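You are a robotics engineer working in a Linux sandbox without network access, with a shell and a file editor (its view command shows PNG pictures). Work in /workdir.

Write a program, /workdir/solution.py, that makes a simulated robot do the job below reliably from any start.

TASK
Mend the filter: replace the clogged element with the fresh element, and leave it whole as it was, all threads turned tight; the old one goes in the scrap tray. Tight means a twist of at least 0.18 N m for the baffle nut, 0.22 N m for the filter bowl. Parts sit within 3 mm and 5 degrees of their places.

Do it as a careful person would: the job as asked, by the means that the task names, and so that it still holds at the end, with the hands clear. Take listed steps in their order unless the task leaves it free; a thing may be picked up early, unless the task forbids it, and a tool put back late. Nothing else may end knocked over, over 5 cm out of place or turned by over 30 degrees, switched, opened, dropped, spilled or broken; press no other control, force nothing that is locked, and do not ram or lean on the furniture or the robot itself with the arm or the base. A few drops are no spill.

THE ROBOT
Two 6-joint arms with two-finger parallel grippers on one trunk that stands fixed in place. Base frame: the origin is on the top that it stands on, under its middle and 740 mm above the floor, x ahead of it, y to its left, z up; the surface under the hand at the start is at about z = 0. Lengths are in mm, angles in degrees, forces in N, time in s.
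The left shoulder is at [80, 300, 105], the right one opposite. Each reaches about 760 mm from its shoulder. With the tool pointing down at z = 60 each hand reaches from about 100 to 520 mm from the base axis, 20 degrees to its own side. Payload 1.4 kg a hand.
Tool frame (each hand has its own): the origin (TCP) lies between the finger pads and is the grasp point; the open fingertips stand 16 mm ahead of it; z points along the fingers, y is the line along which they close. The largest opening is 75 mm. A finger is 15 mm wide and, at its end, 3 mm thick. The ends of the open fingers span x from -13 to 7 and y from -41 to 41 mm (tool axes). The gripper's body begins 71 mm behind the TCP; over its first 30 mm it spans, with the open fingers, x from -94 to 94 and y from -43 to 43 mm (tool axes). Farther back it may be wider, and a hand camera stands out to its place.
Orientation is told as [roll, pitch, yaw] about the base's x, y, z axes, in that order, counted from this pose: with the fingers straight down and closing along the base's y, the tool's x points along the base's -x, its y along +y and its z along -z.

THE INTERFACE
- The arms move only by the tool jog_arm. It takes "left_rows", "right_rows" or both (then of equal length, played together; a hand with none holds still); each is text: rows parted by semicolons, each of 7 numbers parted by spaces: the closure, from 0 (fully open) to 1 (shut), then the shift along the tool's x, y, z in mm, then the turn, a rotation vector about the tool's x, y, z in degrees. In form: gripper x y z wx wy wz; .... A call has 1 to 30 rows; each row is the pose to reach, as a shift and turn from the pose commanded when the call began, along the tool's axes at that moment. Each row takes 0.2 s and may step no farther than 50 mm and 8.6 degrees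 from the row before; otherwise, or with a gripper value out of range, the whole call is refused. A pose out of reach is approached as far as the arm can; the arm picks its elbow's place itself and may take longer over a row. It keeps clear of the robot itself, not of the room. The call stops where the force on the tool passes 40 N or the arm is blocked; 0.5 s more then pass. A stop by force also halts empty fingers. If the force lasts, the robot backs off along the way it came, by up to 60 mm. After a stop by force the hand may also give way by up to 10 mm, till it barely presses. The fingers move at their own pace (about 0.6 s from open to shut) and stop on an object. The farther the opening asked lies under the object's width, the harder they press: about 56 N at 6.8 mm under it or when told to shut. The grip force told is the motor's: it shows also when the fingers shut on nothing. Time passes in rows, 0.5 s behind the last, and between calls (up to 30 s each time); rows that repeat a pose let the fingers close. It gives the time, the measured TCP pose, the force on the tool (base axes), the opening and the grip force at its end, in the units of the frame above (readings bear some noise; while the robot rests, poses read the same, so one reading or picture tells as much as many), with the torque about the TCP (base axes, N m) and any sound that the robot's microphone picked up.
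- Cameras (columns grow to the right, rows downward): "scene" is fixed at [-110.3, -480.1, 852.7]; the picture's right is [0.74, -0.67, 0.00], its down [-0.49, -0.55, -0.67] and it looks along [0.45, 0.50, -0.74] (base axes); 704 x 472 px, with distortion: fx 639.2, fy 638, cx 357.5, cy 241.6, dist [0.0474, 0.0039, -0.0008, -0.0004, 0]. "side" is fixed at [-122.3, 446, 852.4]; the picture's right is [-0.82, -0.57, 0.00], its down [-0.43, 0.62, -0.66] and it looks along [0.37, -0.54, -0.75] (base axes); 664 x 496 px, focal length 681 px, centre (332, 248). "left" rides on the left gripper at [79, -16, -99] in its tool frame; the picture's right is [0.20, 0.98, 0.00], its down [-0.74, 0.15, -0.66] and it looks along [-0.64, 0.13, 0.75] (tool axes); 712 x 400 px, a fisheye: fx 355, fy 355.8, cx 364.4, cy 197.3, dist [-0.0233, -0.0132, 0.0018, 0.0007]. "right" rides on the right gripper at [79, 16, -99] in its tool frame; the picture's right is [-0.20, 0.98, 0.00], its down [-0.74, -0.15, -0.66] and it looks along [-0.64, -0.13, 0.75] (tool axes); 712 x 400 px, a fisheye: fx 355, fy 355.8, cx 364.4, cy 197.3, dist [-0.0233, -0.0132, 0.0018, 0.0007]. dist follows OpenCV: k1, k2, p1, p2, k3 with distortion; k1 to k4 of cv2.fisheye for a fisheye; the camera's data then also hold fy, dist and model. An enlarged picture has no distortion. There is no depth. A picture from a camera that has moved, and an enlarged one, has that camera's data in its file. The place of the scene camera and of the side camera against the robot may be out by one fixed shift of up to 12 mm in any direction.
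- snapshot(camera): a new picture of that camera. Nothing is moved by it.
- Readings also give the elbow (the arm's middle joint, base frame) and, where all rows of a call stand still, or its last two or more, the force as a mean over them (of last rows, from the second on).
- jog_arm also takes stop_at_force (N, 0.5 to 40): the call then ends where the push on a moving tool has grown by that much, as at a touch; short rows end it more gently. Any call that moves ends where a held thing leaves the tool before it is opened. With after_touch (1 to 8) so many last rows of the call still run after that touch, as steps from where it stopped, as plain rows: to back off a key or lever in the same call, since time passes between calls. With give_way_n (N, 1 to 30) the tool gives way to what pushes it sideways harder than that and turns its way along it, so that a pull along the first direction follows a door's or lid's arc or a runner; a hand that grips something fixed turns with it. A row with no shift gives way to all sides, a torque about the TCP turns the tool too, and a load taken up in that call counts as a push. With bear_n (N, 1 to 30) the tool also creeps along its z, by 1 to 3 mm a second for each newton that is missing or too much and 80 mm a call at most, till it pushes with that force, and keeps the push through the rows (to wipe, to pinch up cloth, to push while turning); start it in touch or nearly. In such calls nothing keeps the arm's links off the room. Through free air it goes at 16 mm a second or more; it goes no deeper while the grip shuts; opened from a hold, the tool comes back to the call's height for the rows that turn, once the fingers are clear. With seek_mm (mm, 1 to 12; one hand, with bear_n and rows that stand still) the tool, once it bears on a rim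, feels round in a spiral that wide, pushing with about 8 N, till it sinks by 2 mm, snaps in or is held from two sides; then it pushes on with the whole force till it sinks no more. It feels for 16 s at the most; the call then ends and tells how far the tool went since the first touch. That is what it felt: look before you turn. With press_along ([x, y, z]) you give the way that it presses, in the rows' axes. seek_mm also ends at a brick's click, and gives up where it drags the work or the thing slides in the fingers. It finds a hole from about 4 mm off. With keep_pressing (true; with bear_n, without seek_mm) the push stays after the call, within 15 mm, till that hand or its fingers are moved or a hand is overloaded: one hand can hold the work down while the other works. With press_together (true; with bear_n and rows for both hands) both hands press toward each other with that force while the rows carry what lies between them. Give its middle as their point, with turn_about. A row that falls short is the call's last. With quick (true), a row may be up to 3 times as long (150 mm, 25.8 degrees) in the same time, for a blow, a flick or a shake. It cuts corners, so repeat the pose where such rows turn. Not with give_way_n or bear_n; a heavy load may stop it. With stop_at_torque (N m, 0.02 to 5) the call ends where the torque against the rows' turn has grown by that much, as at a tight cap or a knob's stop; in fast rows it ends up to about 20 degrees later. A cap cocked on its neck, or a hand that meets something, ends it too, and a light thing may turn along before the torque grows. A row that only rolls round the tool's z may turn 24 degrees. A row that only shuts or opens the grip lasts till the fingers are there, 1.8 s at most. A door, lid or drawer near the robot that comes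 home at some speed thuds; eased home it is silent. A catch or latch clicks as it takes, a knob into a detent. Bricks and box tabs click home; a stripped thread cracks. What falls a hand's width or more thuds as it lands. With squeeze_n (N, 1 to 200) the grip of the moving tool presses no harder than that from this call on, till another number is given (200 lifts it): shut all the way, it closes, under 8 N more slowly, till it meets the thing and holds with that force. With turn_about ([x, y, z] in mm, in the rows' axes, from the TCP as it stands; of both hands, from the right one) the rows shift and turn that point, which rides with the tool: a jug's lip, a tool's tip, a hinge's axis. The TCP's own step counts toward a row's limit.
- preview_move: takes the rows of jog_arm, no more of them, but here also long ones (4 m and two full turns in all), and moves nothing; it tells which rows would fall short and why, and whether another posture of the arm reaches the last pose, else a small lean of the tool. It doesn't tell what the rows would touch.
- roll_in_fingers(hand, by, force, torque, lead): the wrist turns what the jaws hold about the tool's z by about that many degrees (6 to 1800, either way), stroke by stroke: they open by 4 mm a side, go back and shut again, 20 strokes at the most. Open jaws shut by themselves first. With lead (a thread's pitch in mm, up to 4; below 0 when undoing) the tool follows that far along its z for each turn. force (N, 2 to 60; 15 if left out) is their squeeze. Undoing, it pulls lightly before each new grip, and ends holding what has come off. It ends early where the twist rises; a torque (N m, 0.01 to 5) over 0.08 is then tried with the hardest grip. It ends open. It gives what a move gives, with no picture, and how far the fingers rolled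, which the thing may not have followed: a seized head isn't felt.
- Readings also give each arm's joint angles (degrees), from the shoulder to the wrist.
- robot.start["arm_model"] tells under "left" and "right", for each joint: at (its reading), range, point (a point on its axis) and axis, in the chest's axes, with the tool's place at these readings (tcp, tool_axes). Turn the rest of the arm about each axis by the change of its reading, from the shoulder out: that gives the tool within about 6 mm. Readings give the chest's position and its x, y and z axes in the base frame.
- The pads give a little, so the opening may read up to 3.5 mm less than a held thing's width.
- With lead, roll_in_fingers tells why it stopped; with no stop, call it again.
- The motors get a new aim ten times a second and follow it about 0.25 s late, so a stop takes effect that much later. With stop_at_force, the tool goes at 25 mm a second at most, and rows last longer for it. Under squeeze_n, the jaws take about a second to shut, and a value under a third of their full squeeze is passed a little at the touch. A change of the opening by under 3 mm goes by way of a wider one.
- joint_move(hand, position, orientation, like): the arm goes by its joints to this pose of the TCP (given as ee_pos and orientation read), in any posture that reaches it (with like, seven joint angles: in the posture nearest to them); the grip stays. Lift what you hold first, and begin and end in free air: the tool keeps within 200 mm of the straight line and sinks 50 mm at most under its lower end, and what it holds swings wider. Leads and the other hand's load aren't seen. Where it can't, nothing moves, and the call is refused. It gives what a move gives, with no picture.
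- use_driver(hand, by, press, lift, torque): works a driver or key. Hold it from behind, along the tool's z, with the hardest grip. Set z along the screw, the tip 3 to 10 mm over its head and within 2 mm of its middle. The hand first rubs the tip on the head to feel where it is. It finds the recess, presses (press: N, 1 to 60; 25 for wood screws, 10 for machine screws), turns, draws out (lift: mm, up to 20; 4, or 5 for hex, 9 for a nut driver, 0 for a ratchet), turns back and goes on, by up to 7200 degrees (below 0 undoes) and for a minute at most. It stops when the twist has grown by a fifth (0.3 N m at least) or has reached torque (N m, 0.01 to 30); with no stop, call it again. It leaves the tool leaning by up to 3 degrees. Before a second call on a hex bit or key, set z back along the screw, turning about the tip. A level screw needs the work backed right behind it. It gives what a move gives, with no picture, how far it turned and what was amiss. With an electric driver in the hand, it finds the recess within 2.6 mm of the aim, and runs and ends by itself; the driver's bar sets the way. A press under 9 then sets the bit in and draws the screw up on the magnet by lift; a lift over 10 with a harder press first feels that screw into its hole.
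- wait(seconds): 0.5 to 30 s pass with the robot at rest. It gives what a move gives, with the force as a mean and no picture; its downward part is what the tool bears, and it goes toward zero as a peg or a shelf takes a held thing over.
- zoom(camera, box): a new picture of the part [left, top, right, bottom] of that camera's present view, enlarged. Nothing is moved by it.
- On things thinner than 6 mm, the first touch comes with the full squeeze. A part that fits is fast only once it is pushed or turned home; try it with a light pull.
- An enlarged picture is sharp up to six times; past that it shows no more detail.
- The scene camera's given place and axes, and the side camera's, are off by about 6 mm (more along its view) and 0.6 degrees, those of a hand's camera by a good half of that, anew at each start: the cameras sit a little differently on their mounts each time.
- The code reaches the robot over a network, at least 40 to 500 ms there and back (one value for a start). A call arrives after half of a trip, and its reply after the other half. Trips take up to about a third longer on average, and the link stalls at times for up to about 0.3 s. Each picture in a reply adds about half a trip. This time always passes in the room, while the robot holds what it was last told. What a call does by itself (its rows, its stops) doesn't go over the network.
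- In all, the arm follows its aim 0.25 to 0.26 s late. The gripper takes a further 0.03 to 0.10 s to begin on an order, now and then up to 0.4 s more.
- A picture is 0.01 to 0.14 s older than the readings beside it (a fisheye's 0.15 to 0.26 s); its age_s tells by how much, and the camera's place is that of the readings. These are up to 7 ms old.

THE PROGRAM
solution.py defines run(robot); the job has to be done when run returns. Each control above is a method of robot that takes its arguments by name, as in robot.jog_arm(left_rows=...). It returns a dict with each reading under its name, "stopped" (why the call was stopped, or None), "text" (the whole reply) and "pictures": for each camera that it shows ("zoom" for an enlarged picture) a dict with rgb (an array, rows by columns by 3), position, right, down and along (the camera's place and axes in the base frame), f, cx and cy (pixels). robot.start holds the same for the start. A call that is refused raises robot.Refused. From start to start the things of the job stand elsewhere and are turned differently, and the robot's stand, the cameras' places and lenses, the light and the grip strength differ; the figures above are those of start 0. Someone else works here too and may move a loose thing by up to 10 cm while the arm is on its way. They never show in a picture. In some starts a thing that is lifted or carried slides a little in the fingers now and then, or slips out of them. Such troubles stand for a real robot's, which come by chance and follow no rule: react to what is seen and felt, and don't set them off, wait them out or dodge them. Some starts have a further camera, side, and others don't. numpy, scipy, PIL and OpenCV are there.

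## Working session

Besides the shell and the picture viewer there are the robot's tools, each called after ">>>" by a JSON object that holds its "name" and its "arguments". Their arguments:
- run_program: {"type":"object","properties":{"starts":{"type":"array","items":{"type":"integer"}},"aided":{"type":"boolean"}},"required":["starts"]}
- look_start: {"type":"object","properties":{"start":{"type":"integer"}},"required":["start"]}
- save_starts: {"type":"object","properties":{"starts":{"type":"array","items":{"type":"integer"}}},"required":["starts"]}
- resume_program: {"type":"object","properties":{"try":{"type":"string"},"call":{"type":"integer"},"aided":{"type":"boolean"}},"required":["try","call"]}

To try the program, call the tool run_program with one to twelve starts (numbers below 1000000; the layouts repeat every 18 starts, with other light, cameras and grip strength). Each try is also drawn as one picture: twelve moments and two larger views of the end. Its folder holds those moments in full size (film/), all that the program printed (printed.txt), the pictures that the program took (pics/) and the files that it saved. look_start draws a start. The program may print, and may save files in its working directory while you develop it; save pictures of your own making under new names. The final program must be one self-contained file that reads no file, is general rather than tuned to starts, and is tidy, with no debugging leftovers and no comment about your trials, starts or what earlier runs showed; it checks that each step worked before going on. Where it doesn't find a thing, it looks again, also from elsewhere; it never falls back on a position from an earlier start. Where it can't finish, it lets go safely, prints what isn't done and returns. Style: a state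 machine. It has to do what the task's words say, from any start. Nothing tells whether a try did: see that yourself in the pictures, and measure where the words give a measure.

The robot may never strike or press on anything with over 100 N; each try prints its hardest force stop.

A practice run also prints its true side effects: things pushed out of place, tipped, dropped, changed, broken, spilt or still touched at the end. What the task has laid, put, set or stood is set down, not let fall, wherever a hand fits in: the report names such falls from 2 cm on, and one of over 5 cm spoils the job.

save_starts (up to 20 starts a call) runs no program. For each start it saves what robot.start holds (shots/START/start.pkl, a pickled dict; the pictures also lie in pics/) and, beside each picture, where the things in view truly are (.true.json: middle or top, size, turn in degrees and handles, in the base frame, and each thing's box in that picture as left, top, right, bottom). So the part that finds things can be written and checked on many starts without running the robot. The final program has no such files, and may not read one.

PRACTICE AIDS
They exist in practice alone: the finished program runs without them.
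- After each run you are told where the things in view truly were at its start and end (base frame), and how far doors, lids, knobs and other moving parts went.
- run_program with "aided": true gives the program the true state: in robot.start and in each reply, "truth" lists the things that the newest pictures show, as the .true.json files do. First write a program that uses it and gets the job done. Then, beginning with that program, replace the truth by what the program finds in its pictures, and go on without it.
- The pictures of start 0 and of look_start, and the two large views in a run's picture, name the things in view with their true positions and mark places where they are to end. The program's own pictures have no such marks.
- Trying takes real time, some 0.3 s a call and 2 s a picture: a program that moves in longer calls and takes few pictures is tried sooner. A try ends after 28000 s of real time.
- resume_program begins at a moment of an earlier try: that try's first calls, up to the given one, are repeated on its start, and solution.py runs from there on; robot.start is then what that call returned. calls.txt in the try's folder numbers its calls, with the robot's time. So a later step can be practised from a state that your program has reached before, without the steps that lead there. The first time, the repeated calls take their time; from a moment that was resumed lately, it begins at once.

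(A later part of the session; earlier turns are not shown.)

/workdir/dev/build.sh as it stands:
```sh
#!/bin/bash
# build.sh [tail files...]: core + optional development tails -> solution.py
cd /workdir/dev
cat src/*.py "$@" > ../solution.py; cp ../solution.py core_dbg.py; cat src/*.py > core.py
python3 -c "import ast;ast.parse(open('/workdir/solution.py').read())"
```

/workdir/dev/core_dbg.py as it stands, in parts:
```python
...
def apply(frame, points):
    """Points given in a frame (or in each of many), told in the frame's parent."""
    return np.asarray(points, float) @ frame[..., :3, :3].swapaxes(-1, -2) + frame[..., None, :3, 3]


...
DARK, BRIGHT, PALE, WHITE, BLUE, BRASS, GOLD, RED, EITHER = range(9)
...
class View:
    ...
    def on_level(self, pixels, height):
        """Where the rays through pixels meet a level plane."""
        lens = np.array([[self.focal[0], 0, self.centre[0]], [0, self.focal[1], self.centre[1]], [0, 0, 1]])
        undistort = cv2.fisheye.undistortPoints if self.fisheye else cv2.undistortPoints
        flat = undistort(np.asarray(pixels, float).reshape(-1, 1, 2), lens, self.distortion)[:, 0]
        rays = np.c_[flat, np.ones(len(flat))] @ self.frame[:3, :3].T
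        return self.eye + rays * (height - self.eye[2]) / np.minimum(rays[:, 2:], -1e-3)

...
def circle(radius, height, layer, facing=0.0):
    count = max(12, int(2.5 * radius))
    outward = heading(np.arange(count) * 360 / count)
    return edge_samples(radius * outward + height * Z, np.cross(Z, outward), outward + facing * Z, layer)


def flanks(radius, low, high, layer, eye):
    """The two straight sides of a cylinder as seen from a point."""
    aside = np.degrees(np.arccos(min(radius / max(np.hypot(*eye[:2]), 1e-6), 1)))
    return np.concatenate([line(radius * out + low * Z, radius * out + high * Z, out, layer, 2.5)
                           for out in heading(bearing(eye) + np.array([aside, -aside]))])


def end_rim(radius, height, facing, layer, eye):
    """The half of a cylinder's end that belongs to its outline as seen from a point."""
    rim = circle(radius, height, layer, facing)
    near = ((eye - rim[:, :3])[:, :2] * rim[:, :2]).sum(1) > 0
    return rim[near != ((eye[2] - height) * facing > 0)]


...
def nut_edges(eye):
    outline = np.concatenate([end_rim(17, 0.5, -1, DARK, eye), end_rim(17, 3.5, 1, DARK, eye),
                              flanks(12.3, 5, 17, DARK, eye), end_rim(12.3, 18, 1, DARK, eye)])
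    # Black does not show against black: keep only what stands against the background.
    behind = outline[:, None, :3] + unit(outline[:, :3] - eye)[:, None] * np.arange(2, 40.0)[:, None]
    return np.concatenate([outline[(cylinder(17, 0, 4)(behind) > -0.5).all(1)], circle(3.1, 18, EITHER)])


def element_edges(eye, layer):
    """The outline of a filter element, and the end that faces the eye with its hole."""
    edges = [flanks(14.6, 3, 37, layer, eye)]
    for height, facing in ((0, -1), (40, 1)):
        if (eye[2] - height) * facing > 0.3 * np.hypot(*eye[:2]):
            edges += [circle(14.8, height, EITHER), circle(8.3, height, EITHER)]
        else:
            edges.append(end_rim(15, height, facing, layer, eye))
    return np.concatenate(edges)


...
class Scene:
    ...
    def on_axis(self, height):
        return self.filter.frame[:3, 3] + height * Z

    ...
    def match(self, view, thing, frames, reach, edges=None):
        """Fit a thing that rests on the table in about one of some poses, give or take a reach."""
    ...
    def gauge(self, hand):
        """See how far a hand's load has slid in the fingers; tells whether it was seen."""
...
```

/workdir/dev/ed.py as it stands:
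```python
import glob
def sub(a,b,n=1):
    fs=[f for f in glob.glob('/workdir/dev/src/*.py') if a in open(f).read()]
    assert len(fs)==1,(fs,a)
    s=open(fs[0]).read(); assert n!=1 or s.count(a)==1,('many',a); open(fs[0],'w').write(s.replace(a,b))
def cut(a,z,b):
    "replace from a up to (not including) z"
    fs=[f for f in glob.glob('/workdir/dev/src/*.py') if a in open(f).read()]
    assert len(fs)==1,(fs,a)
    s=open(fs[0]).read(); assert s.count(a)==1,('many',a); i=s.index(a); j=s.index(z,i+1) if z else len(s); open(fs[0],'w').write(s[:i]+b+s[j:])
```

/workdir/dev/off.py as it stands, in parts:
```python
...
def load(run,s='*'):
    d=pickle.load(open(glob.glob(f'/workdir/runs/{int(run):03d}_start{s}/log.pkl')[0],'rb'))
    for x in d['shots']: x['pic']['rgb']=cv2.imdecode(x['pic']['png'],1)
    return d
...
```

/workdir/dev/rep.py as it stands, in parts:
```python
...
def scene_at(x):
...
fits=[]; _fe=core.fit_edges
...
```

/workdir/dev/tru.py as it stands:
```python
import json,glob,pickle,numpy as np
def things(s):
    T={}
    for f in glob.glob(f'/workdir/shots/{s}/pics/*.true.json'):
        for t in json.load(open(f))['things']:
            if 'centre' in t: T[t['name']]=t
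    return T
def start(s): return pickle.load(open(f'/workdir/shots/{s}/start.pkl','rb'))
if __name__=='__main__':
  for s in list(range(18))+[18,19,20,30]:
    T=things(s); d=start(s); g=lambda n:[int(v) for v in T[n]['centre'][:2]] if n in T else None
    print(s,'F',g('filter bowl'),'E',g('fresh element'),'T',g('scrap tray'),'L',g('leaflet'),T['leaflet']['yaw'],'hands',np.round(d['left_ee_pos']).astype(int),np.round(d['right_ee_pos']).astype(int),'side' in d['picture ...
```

```bash
cd /workdir; for s in 1 7; do echo "--- $s"; grep -E "==|correct|gauge|look_at|spot|SETBACK|lower|comes_up" runs/025_start$s/log.txt | sed -E 's/ F\[[^]]*\] Mz[-0-9.]*//; s/ +/ /g' | cut -c1-170 | awk 'NR>0' | head -70; done | head -90
```

```text
--- 1
== SURVEY 0 cpu 0
9 23s correct True R[ -22.3 -168.6 148.6] y100 l4 w75.3 d [-6.9 -6. 3.4 2. -2.5 -0.1] q0.85 n143
9 23s spot tray False q0.49 n36 me None true [ 10. 220. 13.] t0
9 23s spot fresh True q0.28 n28 me [119.3 -88.4 20. ] t0 true [119. -86. 20.] t0
11 35s correct True R[ -17.8 -162.5 144.4] y60 l0 w75.3 d [ 0.2 0.7 -1. 0.2 0. 0. ] q0.81 n68
11 35s spot tray False me None true [ 10. 220. 13.] t0
13 39s correct True R[ -16.5 -164.3 143.2] y15 l0 w75.3 d [ 0.2 -1.2 -1.3 0.1 -0.3 0. ] q0.80 n82
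13 39s spot tray True q0.74 n28 me [ -3.9 212.8 0. ] t0 true [ 10. 220. 13.] t0
15 44s correct True R[-95.2 -80.5 148.2] y40 l2 w75.3 d [ 1.1 3.1 -1.1 -0.5 0.1 -0.1] q0.84 n94
17 48s correct True R[-83.8 -24.6 147.9] y-10 l1 w75.3 d [ 1.5 -0.6 -1.9 -0.2 -0.2 -0.3] q0.91 n138
19 53s correct True R[-35.2 -72.8 150.9] y91 l0 w75.3 d [-1.7 2.2 -0.2 -0.1 0.1 0.2] q0.99 n103
27 68s correct True L[-22. 387.3 147.3] y-100 l3 w75.0 d [ -4.2 -15. 1.4 -1.3 -2.4 -0.2] q0.68 n128
29 73s correct False L[-17.3 401.7 144.5] y-60 l0 w75.0 d [ 0. 0. 0. -0. 0. 0.]
31 76s correct True L[-16.8 403.8 150.2] y-15 l1 w75.0 d [ 0.5 2.5 5.3 0.6 -0.1 -0.5] q0.96 n49
33 81s correct True L[-58.2 114.9 138.3] y-62 l3 w75.0 d [ -2.2 -1.2 -11.8 0. 0.8 0.3] q0.93 n88
35 85s correct True L[ -5.3 80.9 148.5] y-113 l7 w75.0 d [-2.7 -2.5 -0.7 0. -0.1 -0.1] q0.85 n126
37 90s correct True L[-66.4 53.2 149.1] y-13 l7 w75.0 d [ 0.6 0.5 0. 0.2 -0.2 0. ] q0.81 n113
== REMOVE_BOWL 37 cpu 30
43 108s correct True R[ 1.5 -1.4 162.4] y-48 l3 w75.3 d [ 0.8 -1.8 -0.5 -0.1 -0.1 -0.1] q0.85 n93
46 112s correct True R[-0.5 -1.9 88. ] y-48 l0 w75.3 d [-0.9 -1.8 -0.1 0.1 0.1 0. ] q0.85 n101
72 167s comes_up bowl False R[ 1.5 -0.3 94.9] y128 l0 w54.7
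75 171s correct True R[-2.4 -1.4 93.7] y-47 l1 w74.8 d [-0. -0.1 -0.4 0. -0. 0.1] q0.86 n102
79 179s comes_up bowl True R[ 0.6 -0.7 105.3] y128 l1 w54.6
81 181s gauge bowl True R[ -1.3 -0.9 154.2] y128 l2 w54.6 hold [-0.1 0.3 38.5] 0 0 q0.68 n81 me [ -1.5 -0.8 164.3] t2 true [ -5. 1. 163.] t2
84 188s gauge bowl True R[ 4.4 -181.3 73.2] y0 l0 w54.6 hold [-0.9 0.5 41. ] -1 0 q0.82 n97 me [ 5.1 -181.8 80.7] t1 true [ 7. -179. 84.] t1
88 195s lower bowl -3.3 R[ 5.8 -179.8 37.7] y-0 l1 w54.6
91 198s look_at bowl True R[ 4.1 -180.4 103.4] y-0 l1 w74.6 q0.72 n86 me [ 5.3 -180.7 46.4] t0 true [ 8. -178. 49.] t0
== REMOVE_NUT 91 cpu 36
94 205s correct True R[ -0.5 1.2 159.2] y-48 l3 w50.7 d [ 0.2 -0.1 -0.3 -0. -0. -0.1] q0.87 n131
97 209s correct True R[ 0.2 -1.3 112.8] y-48 l1 w50.7 d [-1.6 -0.5 0.9 0.4 -0.7 0.2] q0.89 n114
123 265s correct True R[ -1.4 0.6 113.9] y-47 l0 w50.1 d [-0.3 -0.3 0.2 0.2 -0.3 0.1] q0.90 n119
147 318s comes_up nut False R[ 3.9 -3.4 118.2] y127 l1 w23.5
150 322s correct True R[ -1.3 1.2 117.9] y-47 l1 w50.4 d [-0.5 -0.1 0. 0. -0.1 0. ] q0.86 n115
153 330s comes_up nut True R[ 4.6 -0.7 129.3] y128 l1 w23.4
155 335s gauge nut True R[-145.5 27.2 60.8] y72 l0 w23.4 hold [-2.6 -0. 23. ] -1 0 q0.98 n47 me [-144.6 30. 46.9] t1 true [-146. 27. 46.] t0
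159 342s lower nut 0.5 R[-145.5 27.4 23.5] y72 l1 w23.4
162 345s look_at nut True R[-146.4 25.2 61. ] y72 l2 w50.8 q0.91 n53 me [-145.5 29. 10.2] t0 true [-146. 26. 9.] t0
== SCRAP_CLOGGED 162 cpu 43
165 352s correct True R[ -5. 0.4 128.5] y41 l14 w54.8 d [-1.4 0.9 -1. 0.1 0.3 0.2] q0.88 n105
168 356s correct True R[ 0.7 -2.5 81.5] y40 l14 w54.8 d [ 0.7 0.5 0. -0.1 0.1 0. ] q0.88 n95
173 363s gauge clogged True R[ -1.7 -2.1 138.6] y40 l14 w29.0 hold [-1.7 0. 28.5] 10 -0 q0.82 n81 me [ -0. -0.7 130.2] t3 true [ 1. 2. 129.] t0
176 368s spot tray True q0.98 n49 me [ 11.1 222.7 0. ] t0 true [ 10. 220. 13.] t0
176 368s look_at tray False R[ -6. 212.6 96.3] y62 l11 w29.0 q0.98 n49 me [ 11.1 222.7 0. ] t0 true [ 10. 220. 13.] t0
178 372s look_at tray True R[ 8.3 219.8 92.8] y61 l13 w29.0 q0.97 n67 me [ 10. 221.7 2.4] t0 true [ 10. 220. 13.] t0
180 374s gauge clogged True R[ 8.5 220.2 68.7] y61 l11 w29.0 hold [-1.7 -0.2 29.8] 8 0 q0.76 n74 me [ 9.4 222.2 59. ] t3 true [ 12. 223. 54.] t3
184 381s lower clogged 5.5 R[ 9.7 220. 39.3] y61 l9 w29.0
187 384s look_at clogged True R[ 8. 220.4 63.7] y61 l10 w55.2 q0.87 n86 me [ 11.6 224.2 28.3] t0 true [ 13. 220. 24.] t0
== FIT_FRESH 187 cpu 50
190 392s look_at fresh True R[118. -87.4 81.6] y16 l1 w55.2 q0.88 n87 me [117.8 -88.4 20.6] t0 true [119. -86. 20.] t0
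197 402s gauge fresh True R[116.8 -89.8 68.1] y16 l1 w29.3 hold [ 0.1 0.1 31.4] -2 0 q0.83 n82 me [116.8 -89.9 56.7] t1 true [118. -88. 58.] t0
199 406s correct fresh True R[ 3.6 0.5 140.9] y-0 l1 w29.3 d [ 1.3 -0.4 0.2 -0. -0.1 -0.2] q0.91 n105
200 406s gauge fresh True R[ 3.6 0.5 140.9] y-0 l1 w29.3 hold [-0.4 0.3 31.7] -2 1 q0.76 n75 me [ 4.7 0.3 129.2] t3 true [ 5. 2. 130.] t1
205 416s lower fresh -0.3 R[ 0.2 -0.1 81.5] y-0 l2 w29.3
== FIT_NUT 207 cpu 53
210 425s look_at nut True R[-147.1 30.3 72.2] y71 l1 w50.3 q0.88 n52 me [-146. 28.6 9.7] t0 true [-146. 26. 9.] t0
215 432s gauge nut True R[-145.2 27.2 59.7] y72 l0 w23.5 hold [ 0.6 0.1 21.2] -1 0 q0.98 n49 me [-145.3 26.7 47.5] t0 true [-144. 25. 47.] t1
217 436s correct nut True R[ -2.5 1.4 131.5] y128 l1 w23.5 d [-1.4 1. -1.2 -0.1 0.4 -0.2] q0.98 n126
218 436s gauge nut True R[ -2.5 1.4 131.5] y128 l1 w23.5 hold [ 0.2 0.1 21.7] -1 0 q0.86 n43 me [ -2.3 1.3 118.8] t0 true [ -2. 2. 121.] t0
223 444s lower nut -2.0 R[ -0.7 0.7 115.8] y128 l1 w23.5
226 452s comes_up nut False R[ 0.4 -1.4 114.7] y-48 l1 w23.5
229 456s correct True R[ -2.1 -3.3 111.4] y128 l2 w50.5 d [-0.1 -0.5 -0.5 -0.2 0.1 -0.2] q0.96 n108
258 513s correct True R[ 0.8 1.7 114.8] y127 l0 w50.1 d [-0.4 -0.4 -0.7 -0.2 0.1 -0.2] q0.96 n127
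== FIT_BOWL 293 cpu 59
296 589s look_at bowl True R[ 5.3 -182.8 111.8] y0 l7 w74.8 q0.79 n95 me [ 9.8 -182.7 44.8] t0 true [ 8. -178. 49.] t0
301 598s gauge bowl False R[ 7.6 -181.9 70.6] y-0 l6 w54.2 hold [-1.7 -0.1 37.7] 7 0 q0.53 n63 me [ 9.5 -181.9 81.4] t1 true [ 9. -178. 85.] t1
303 603s correct bowl True R[ -0.3 -4.1 154.5] y119 l7 w54.2 d [-0.1 -0.2 -0.2 -0.1 0. -0.1] q0.99 n83
304 603s gauge bowl True R[ -0.3 -4.1 154.5] y119 l7 w54.2 hold [-0.7 0.3 35.9] 7 0 q0.69 n80 me [ -0.6 -3.6 167.1] t2 true [ -1. -2. 168.] t1
310 614s lower bowl -1.4 R[ 0.5 -1.3 90.6] y120 l6 w54.2
313 622s comes_up bowl False R[-0.8 0.7 89.4] y-48 l6 w54.2
316 626s correct True R[ 2. 0.7 89.1] y120 l7 w75.2 d [ 0.1 -0.3 0.2 -0.2 0.1 -0.2] q0.94 n91
--- 7
== SURVEY 0 cpu 0
9 22s correct True R[ -25.4 -172. 148. ] y100 l2 w75.1 d [-4.4 0.4 2.1 -0.1 -1.7 -0. ] q0.89 n150
9 22s spot tray False q0.35 n28 me None true [ 10. 220. 13.] t0
9 22s spot fresh False q0.00 n0 me None true [118. 13. 20.] t0
11 33s correct True R[ -22.8 -171.8 144. ] y61 l0 w75.1 d [ 0.2 -0.4 -0.8 0. -0.1 0. ] q0.82 n71
11 33s spot tray False me None true [ 10. 220. 13.] t0
11 33s spot fresh True q0.28 n25 me [120.8 8.4 20. ] t0 true [118. 13. 20.] t0
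13 38s correct True R[ -24.7 -172.4 143. ] y15 l1 w75.1 d [-0.7 -0.4 -0.5 -0.3 -0.1 0.1] q0.83 n91
13 38s spot tray False q0.51 n19 me None true [ 10. 220. 13.] t0
15 44s correct True R[-91.8 -83. 150.7] y41 l1 w75.1 d [ 4.5 1.3 0.3 -0.9 -0.2 0.1] q0.79 n85
17 48s correct True R[-82.1 -24.7 147.3] y-10 l1 w75.1 d [ 0.7 -0.5 -2.2 -0.4 -0.2 -0.2] q0.92 n132
19 52s correct True R[-35.2 -73.3 149.9] y90 l1 w75.1 d [-1.1 2.4 -0.5 0.2 -0.1 0.2] q0.96 n136
27 67s correct True L[ -6.3 393.2 142. ] y-103 l1 w74.7 d [14.6 0.7 -3.5 -1.1 1. -3.7] q0.70 n123
27 67s spot tray True q0.71 n57 me [ 19.2 218. 0. ] t0 true [ 10. 220. 13.] t0
29 74s correct False L[-24.7 393.4 144.4] y-61 l1 w74.7 d [ 0. 0. 0. 0. -0. 0.]
31 76s correct True L[-22.3 392.2 145.8] y-15 l0 w74.7 d [ 0. -0.7 0.6 0. 0.2 -0.1] q0.85 n52
33 82s correct True L[-54.2 120.9 154.6] y-61 l3 w74.7 d [ 4. 6.4 2.5 1.7 -0.4 -0.5] q0.81 n64
35 86s correct True L[ -6.7 83.7 148.8] y-112 l4 w74.7 d [-1.2 -1.2 -1.6 0.1 0.1 0.1] q0.86 n125
```

```bash
cd /workdir; for s in 1 7; do echo "--- $s"; grep -E "turn|tighten| ! " runs/025_start$s/log.txt | awk '/tighten/{print buf; print $3,$4,$5; buf=""; next} /!/{buf=buf" STOP"; next} {for(i=1;i<=NF;i++){if($i~/^Mz/)m=substr($i,3); if($i~/^b-?[0-9]/)b=substr($i,2); if($i~/^w[0-9]/)w=$i}; buf=buf" "b":"m}' ; done; grep -A22 -E "^[0-9]+ [0-9]+s grip nut" runs/025_start1/log.txt | grep -B14 tighten | cut -c1-110
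```

```text
--- 1
 175:-0.04 351:-0.04 526:-0.03 700:-0.04 876:-0.01 1051:-0.06 1227:-0.05 175:-0.04 350:-0.04 525:-0.02 699:0.01 874:-0.03 1049:-0.03 1223:-0.05 1397:-0.01 1572:-0.07 1747:-0.02 1921:-0.06 2096:0.00 2270:-0.01 1985:-0.03 1810:0.03 1634:0.05 1458:0.04 1283:0.03 1108:0.05 933:0.06 759:0.03 584:0.01 409:0.02 234:0.09 59:0.05 STOP 7:0.01 6:0.09 2:0.14 -1:0.22 -4:0.22 -7:0.31 -10:0.31 -13:0.43 -16:0.49
tighten nut True
 913:0.04 746:0.07 579:0.08 412:0.06 245:0.05 78:0.05 STOP 18:-0.15 17:0.17 14:0.19 11:0.28 7:0.36 4:0.33 1:0.36 -1:0.56
tighten bowl True
--- 7
 175:-0.05 350:-0.01 525:-0.04 701:-0.04 877:-0.05 1052:-0.04 1227:-0.03 176:-0.01 351:0.00 527:-0.01 702:0.00 878:-0.05 1052:-0.03 1228:-0.07 1404:0.02 1579:-0.03 1754:-0.02 1929:-0.06 2104:-0.05 2280:-0.05 1984:0.07 1809:0.03 1634:0.03 1458:0.05 1283:0.05 1109:0.07 933:0.04 758:0.00 584:0.02 409:-0.01 234:0.10 59:0.07 STOP 6:0.00 4:0.14 1:0.19 -2:0.21 -5:0.21 -8:0.29 -12:0.31 -14:0.37 -18:0.43
tighten nut True
 905:0.08 729:0.08 553:0.05 378:0.04 203:0.08 28:0.04 STOP 18:-0.18 16:0.17 12:0.23 9:0.27 7:0.39 3:0.36 -0:0.39 -1:0.79
tighten bowl True
275 551s grip nut  R[ -1.1   1.2 114.5] y128 l1 w24.0 F[2 3 3] Mz0.07 hold [ 1.6  0.2 23.8] -0 -0
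276 557s turn nut  R[  1.5  -2.  112.9] y-48 l1 w23.7 F[1 1 0] Mz0.05 b59 g23
279 563s grip nut  R[ -0.4   0.2 113.5] y128 l0 w24.1 F[0 1 0] Mz0.00 hold [ 0.4 -0.  23.4] -0 0
     ! 280 stopped in row 8 (right hand): the torque grew by the amount asked; the commanded pose is now the m
280 566s turn nut stopped in row 8 (right hand): R[ -0.5  -1.2 112.6] y76 l1 w23.7 F[2 1 1] Mz0.01 b7 g23
283 569s grip nut  R[ -0.6  -0.  112.3] y80 l1 w23.3 F[1 0 2] Mz0.01 hold [-0.1 -0.2 22.3] -1 0
284 570s turn nut  R[ -0.1  -0.6 112.2] y78 l1 w23.3 F[1 0 0] Mz0.09 b6 g51
285 572s turn nut  R[ -0.2  -1.  112.2] y75 l1 w23.3 F[ 0 -1  0] Mz0.14 b2 g51
286 573s turn nut  R[ -0.4  -0.  112.4] y72 l1 w23.3 F[3 1 2] Mz0.22 b-1 g51
287 574s turn nut  R[  0.   -0.9 112.1] y68 l1 w23.3 F[ 0 -2  0] Mz0.22 b-4 g51
288 576s turn nut  R[  0.   -0.8 112. ] y65 l1 w23.3 F[ 0 -1  0] Mz0.31 b-7 g51
289 577s turn nut  R[  0.1  -0.9 112. ] y62 l1 w23.3 F[0 0 0] Mz0.31 b-10 g51
290 579s turn nut  R[ -0.   -0.8 112. ] y59 l1 w23.3 F[1 1 0] Mz0.43 b-13 g51
291 580s turn nut  R[ -0.1  -1.  112. ] y56 l1 w23.3 F[ 0 -1  0] Mz0.49 b-16 g51
291 580s tighten nut True R[ -0.1  -1.  112. ] y56 l1 w23.3 F[ 0 -1  0] Mz0.49
```

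```bash
cd /workdir/dev; cat off.py; cat > t23.py <<'E'
"re-evaluate gauge / look_at views of logged runs: quality and error against the truth"
from rep import *
import sys,glob
res={}
for f in sys.argv[1:]:
  for dn in sorted(glob.glob('/workdir/runs/%s*'%f)):
    run,s=dn.split('/')[-1].split('_start'); d=load(run,s); F=None
    for x in d['shots']:
        st=x['stack']
        if F is None and 'filter bowl' in x['truth']: F=np.array([*x['truth']['filter bowl']['centre'][:2],0.])
        if not st or st[-1] not in('gauge','look_at') or 'snapshot' in x['pic'].get('model','') or x['pic'].get('model')=='fisheye': continue
        S,h,v=scene_at(x); del fits[:]
        if st[-1]=='gauge': th=h.load; S.gauge(h); f=fits[-1][0]
        else:
            c=v.on_level([v.size/2],15)[0]; th=min([t for t in [S.tray,*S.parts] if t.frame is not None and t is not h.load],key=lambda t:np.linalg.norm(t.frame[:3,3]-c)+(t is S.tray and not h.load)*30)
            S.match(v,th,[th.frame],18)
            if not fits: continue
            f=max([a for a,_ in fits],key=lambda a:a.count)
        if th is S.tray: continue
        e=apply(f.frame,[th.height/2*Z])[0]-S.on_axis(0)-(np.array(x['truth'][th.name]['centre'])-F)
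        res.setdefault((th.name,st[-1]),[]).append([f.quality,*e])
for k,a in sorted(res.items()):
    a=np.array(a); print(k,len(a),'q %.2f min %.2f'%(a[:,0].mean(),a[:,0].min()),'err',a[:,1:].mean(0).round(1),a[:,1:].std(0).round(1))
E
python3 t23.py 024 025
python3 - <<'E'
from ed import *
sub('''    outline = np.concatenate([end_rim(17, 0.5, -1, DARK, eye), end_rim(17, 3.5, 1, DARK, eye),
                              flanks(12.3, 5, 17, DARK, eye), end_rim(12.3, 18, 1, DARK, eye)])''','''    outline = np.concatenate([end_rim(17, 0.2, -1, DARK, eye), end_rim(17, 3.5, 1, DARK, eye),
                              flanks(12.3, 5, 16, DARK, eye), end_rim(12.5, 17.2, 1, DARK, eye)])''')
sub('circle(3.1, 18, EITHER)','circle(3.2, 17.6, EITHER)')
sub('flanks(14.6, 3, 37, layer, eye)','flanks(14.7, 3, 37, layer, eye)')
sub('for height, facing in ((0, -1), (40, 1)):','for height, facing in ((0.5, -1), (39.5, 1)):')
sub('[circle(14.8, height, EITHER), circle(8.3, height, EITHER)]','[circle(14.9, height, EITHER), circle(8.0, height - 0.5 * facing, EITHER)]')
E
./build.sh; python3 t23.py 024 025
```

```text
import sys,glob,pickle,time
from core import *
from tru import things,start
from mont import mont
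np.set_printoptions(suppress=True,precision=1,linewidth=200)
def load(run,s='*'):
    d=pickle.load(open(glob.glob(f'/workdir/runs/{int(run):03d}_start{s}/log.pkl')[0],'rb'))
    for x in d['shots']: x['pic']['rgb']=cv2.imdecode(x['pic']['png'],1)
    return d
def view_of(x,gain=None):
    p=x['pic']; c=x['cam']
    fr=x['tools'][c]@x['mounts'][c] if c in('left','right') else camera_frame(p)
    return View(p,fr,colour_gain(p) if gain is None else gain)
def overlay(rgb,view,pts,col=(255,0,255),up=1):
    im=np.ascontiguousarray(cv2.resize(rgb,None,fx=up,fy=up,interpolation=cv2.INTER_CUBIC))
    for p in view.project(np.asarray(pts)[:,:3]):
        if np.abs(p).max()<5000: cv2.circle(im,tuple(np.round(((p+.5)*up-.5)*16).astype(int)),20,col,-1,cv2.LINE_AA,4)
    return im
('baffle nut', 'gauge') 11 q 0.92 min 0.80 err [-1.8 -0.8  0.3] [4.2 2.5 1.6]
('baffle nut', 'look_at') 7 q 0.92 min 0.86 err [-3.5  0.1  0.2] [4.7 2.4 1.1]
('clogged element', 'gauge') 8 q 0.79 min 0.73 err [ 1.5 -0.1 -0.1] [4.4 1.6 2.2]
('clogged element', 'look_at') 4 q 0.83 min 0.76 err [1.4 1.1 1. ] [6.2 1.2 2.7]
('filter bowl', 'gauge') 21 q 0.96 min 0.89 err [ 0.6 -0.7  0.4] [2.1 3.  1.4]
('filter bowl', 'look_at') 9 q 0.99 min 0.97 err [-0.3  0.1 -0.6] [2.7 4.3 1.6]
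('fresh element', 'gauge') 8 q 0.83 min 0.76 err [ 2.  -3.7 -0.4] [2.5 3.1 1. ]
('fresh element', 'look_at') 4 q 0.89 min 0.87 err [ 1.2 -4.9  0.3] [2.8 2.9 0.8]
('baffle nut', 'gauge') 11 q 0.91 min 0.58 err [-2.1 -0.4  0.1] [4.  1.8 1.6]
('baffle nut', 'look_at') 7 q 0.94 min 0.90 err [-3.4  0.2  0.3] [4.7 2.5 1.1]
('clogged element', 'gauge') 8 q 0.78 min 0.66 err [ 1.3 -0.3  0.4] [4.4 1.6 2.3]
('clogged element', 'look_at') 4 q 0.87 min 0.83 err [1.4 1.  1.1] [6.2 1.3 3.1]
('filter bowl', 'gauge') 21 q 0.96 min 0.89 err [ 0.6 -0.7  0.4] [2.1 3.  1.4]
('filter bowl', 'look_at') 9 q 0.99 min 0.97 err [-0.3  0.1 -0.6] [2.7 4.3 1.6]
('fresh element', 'gauge') 8 q 0.83 min 0.71 err [ 1.7 -3.2  0.3] [3.  2.8 1.1]
('fresh element', 'look_at') 4 q 0.93 min 0.84 err [ 1.3 -4.5  0.8] [3.1 2.7 0.9]
```

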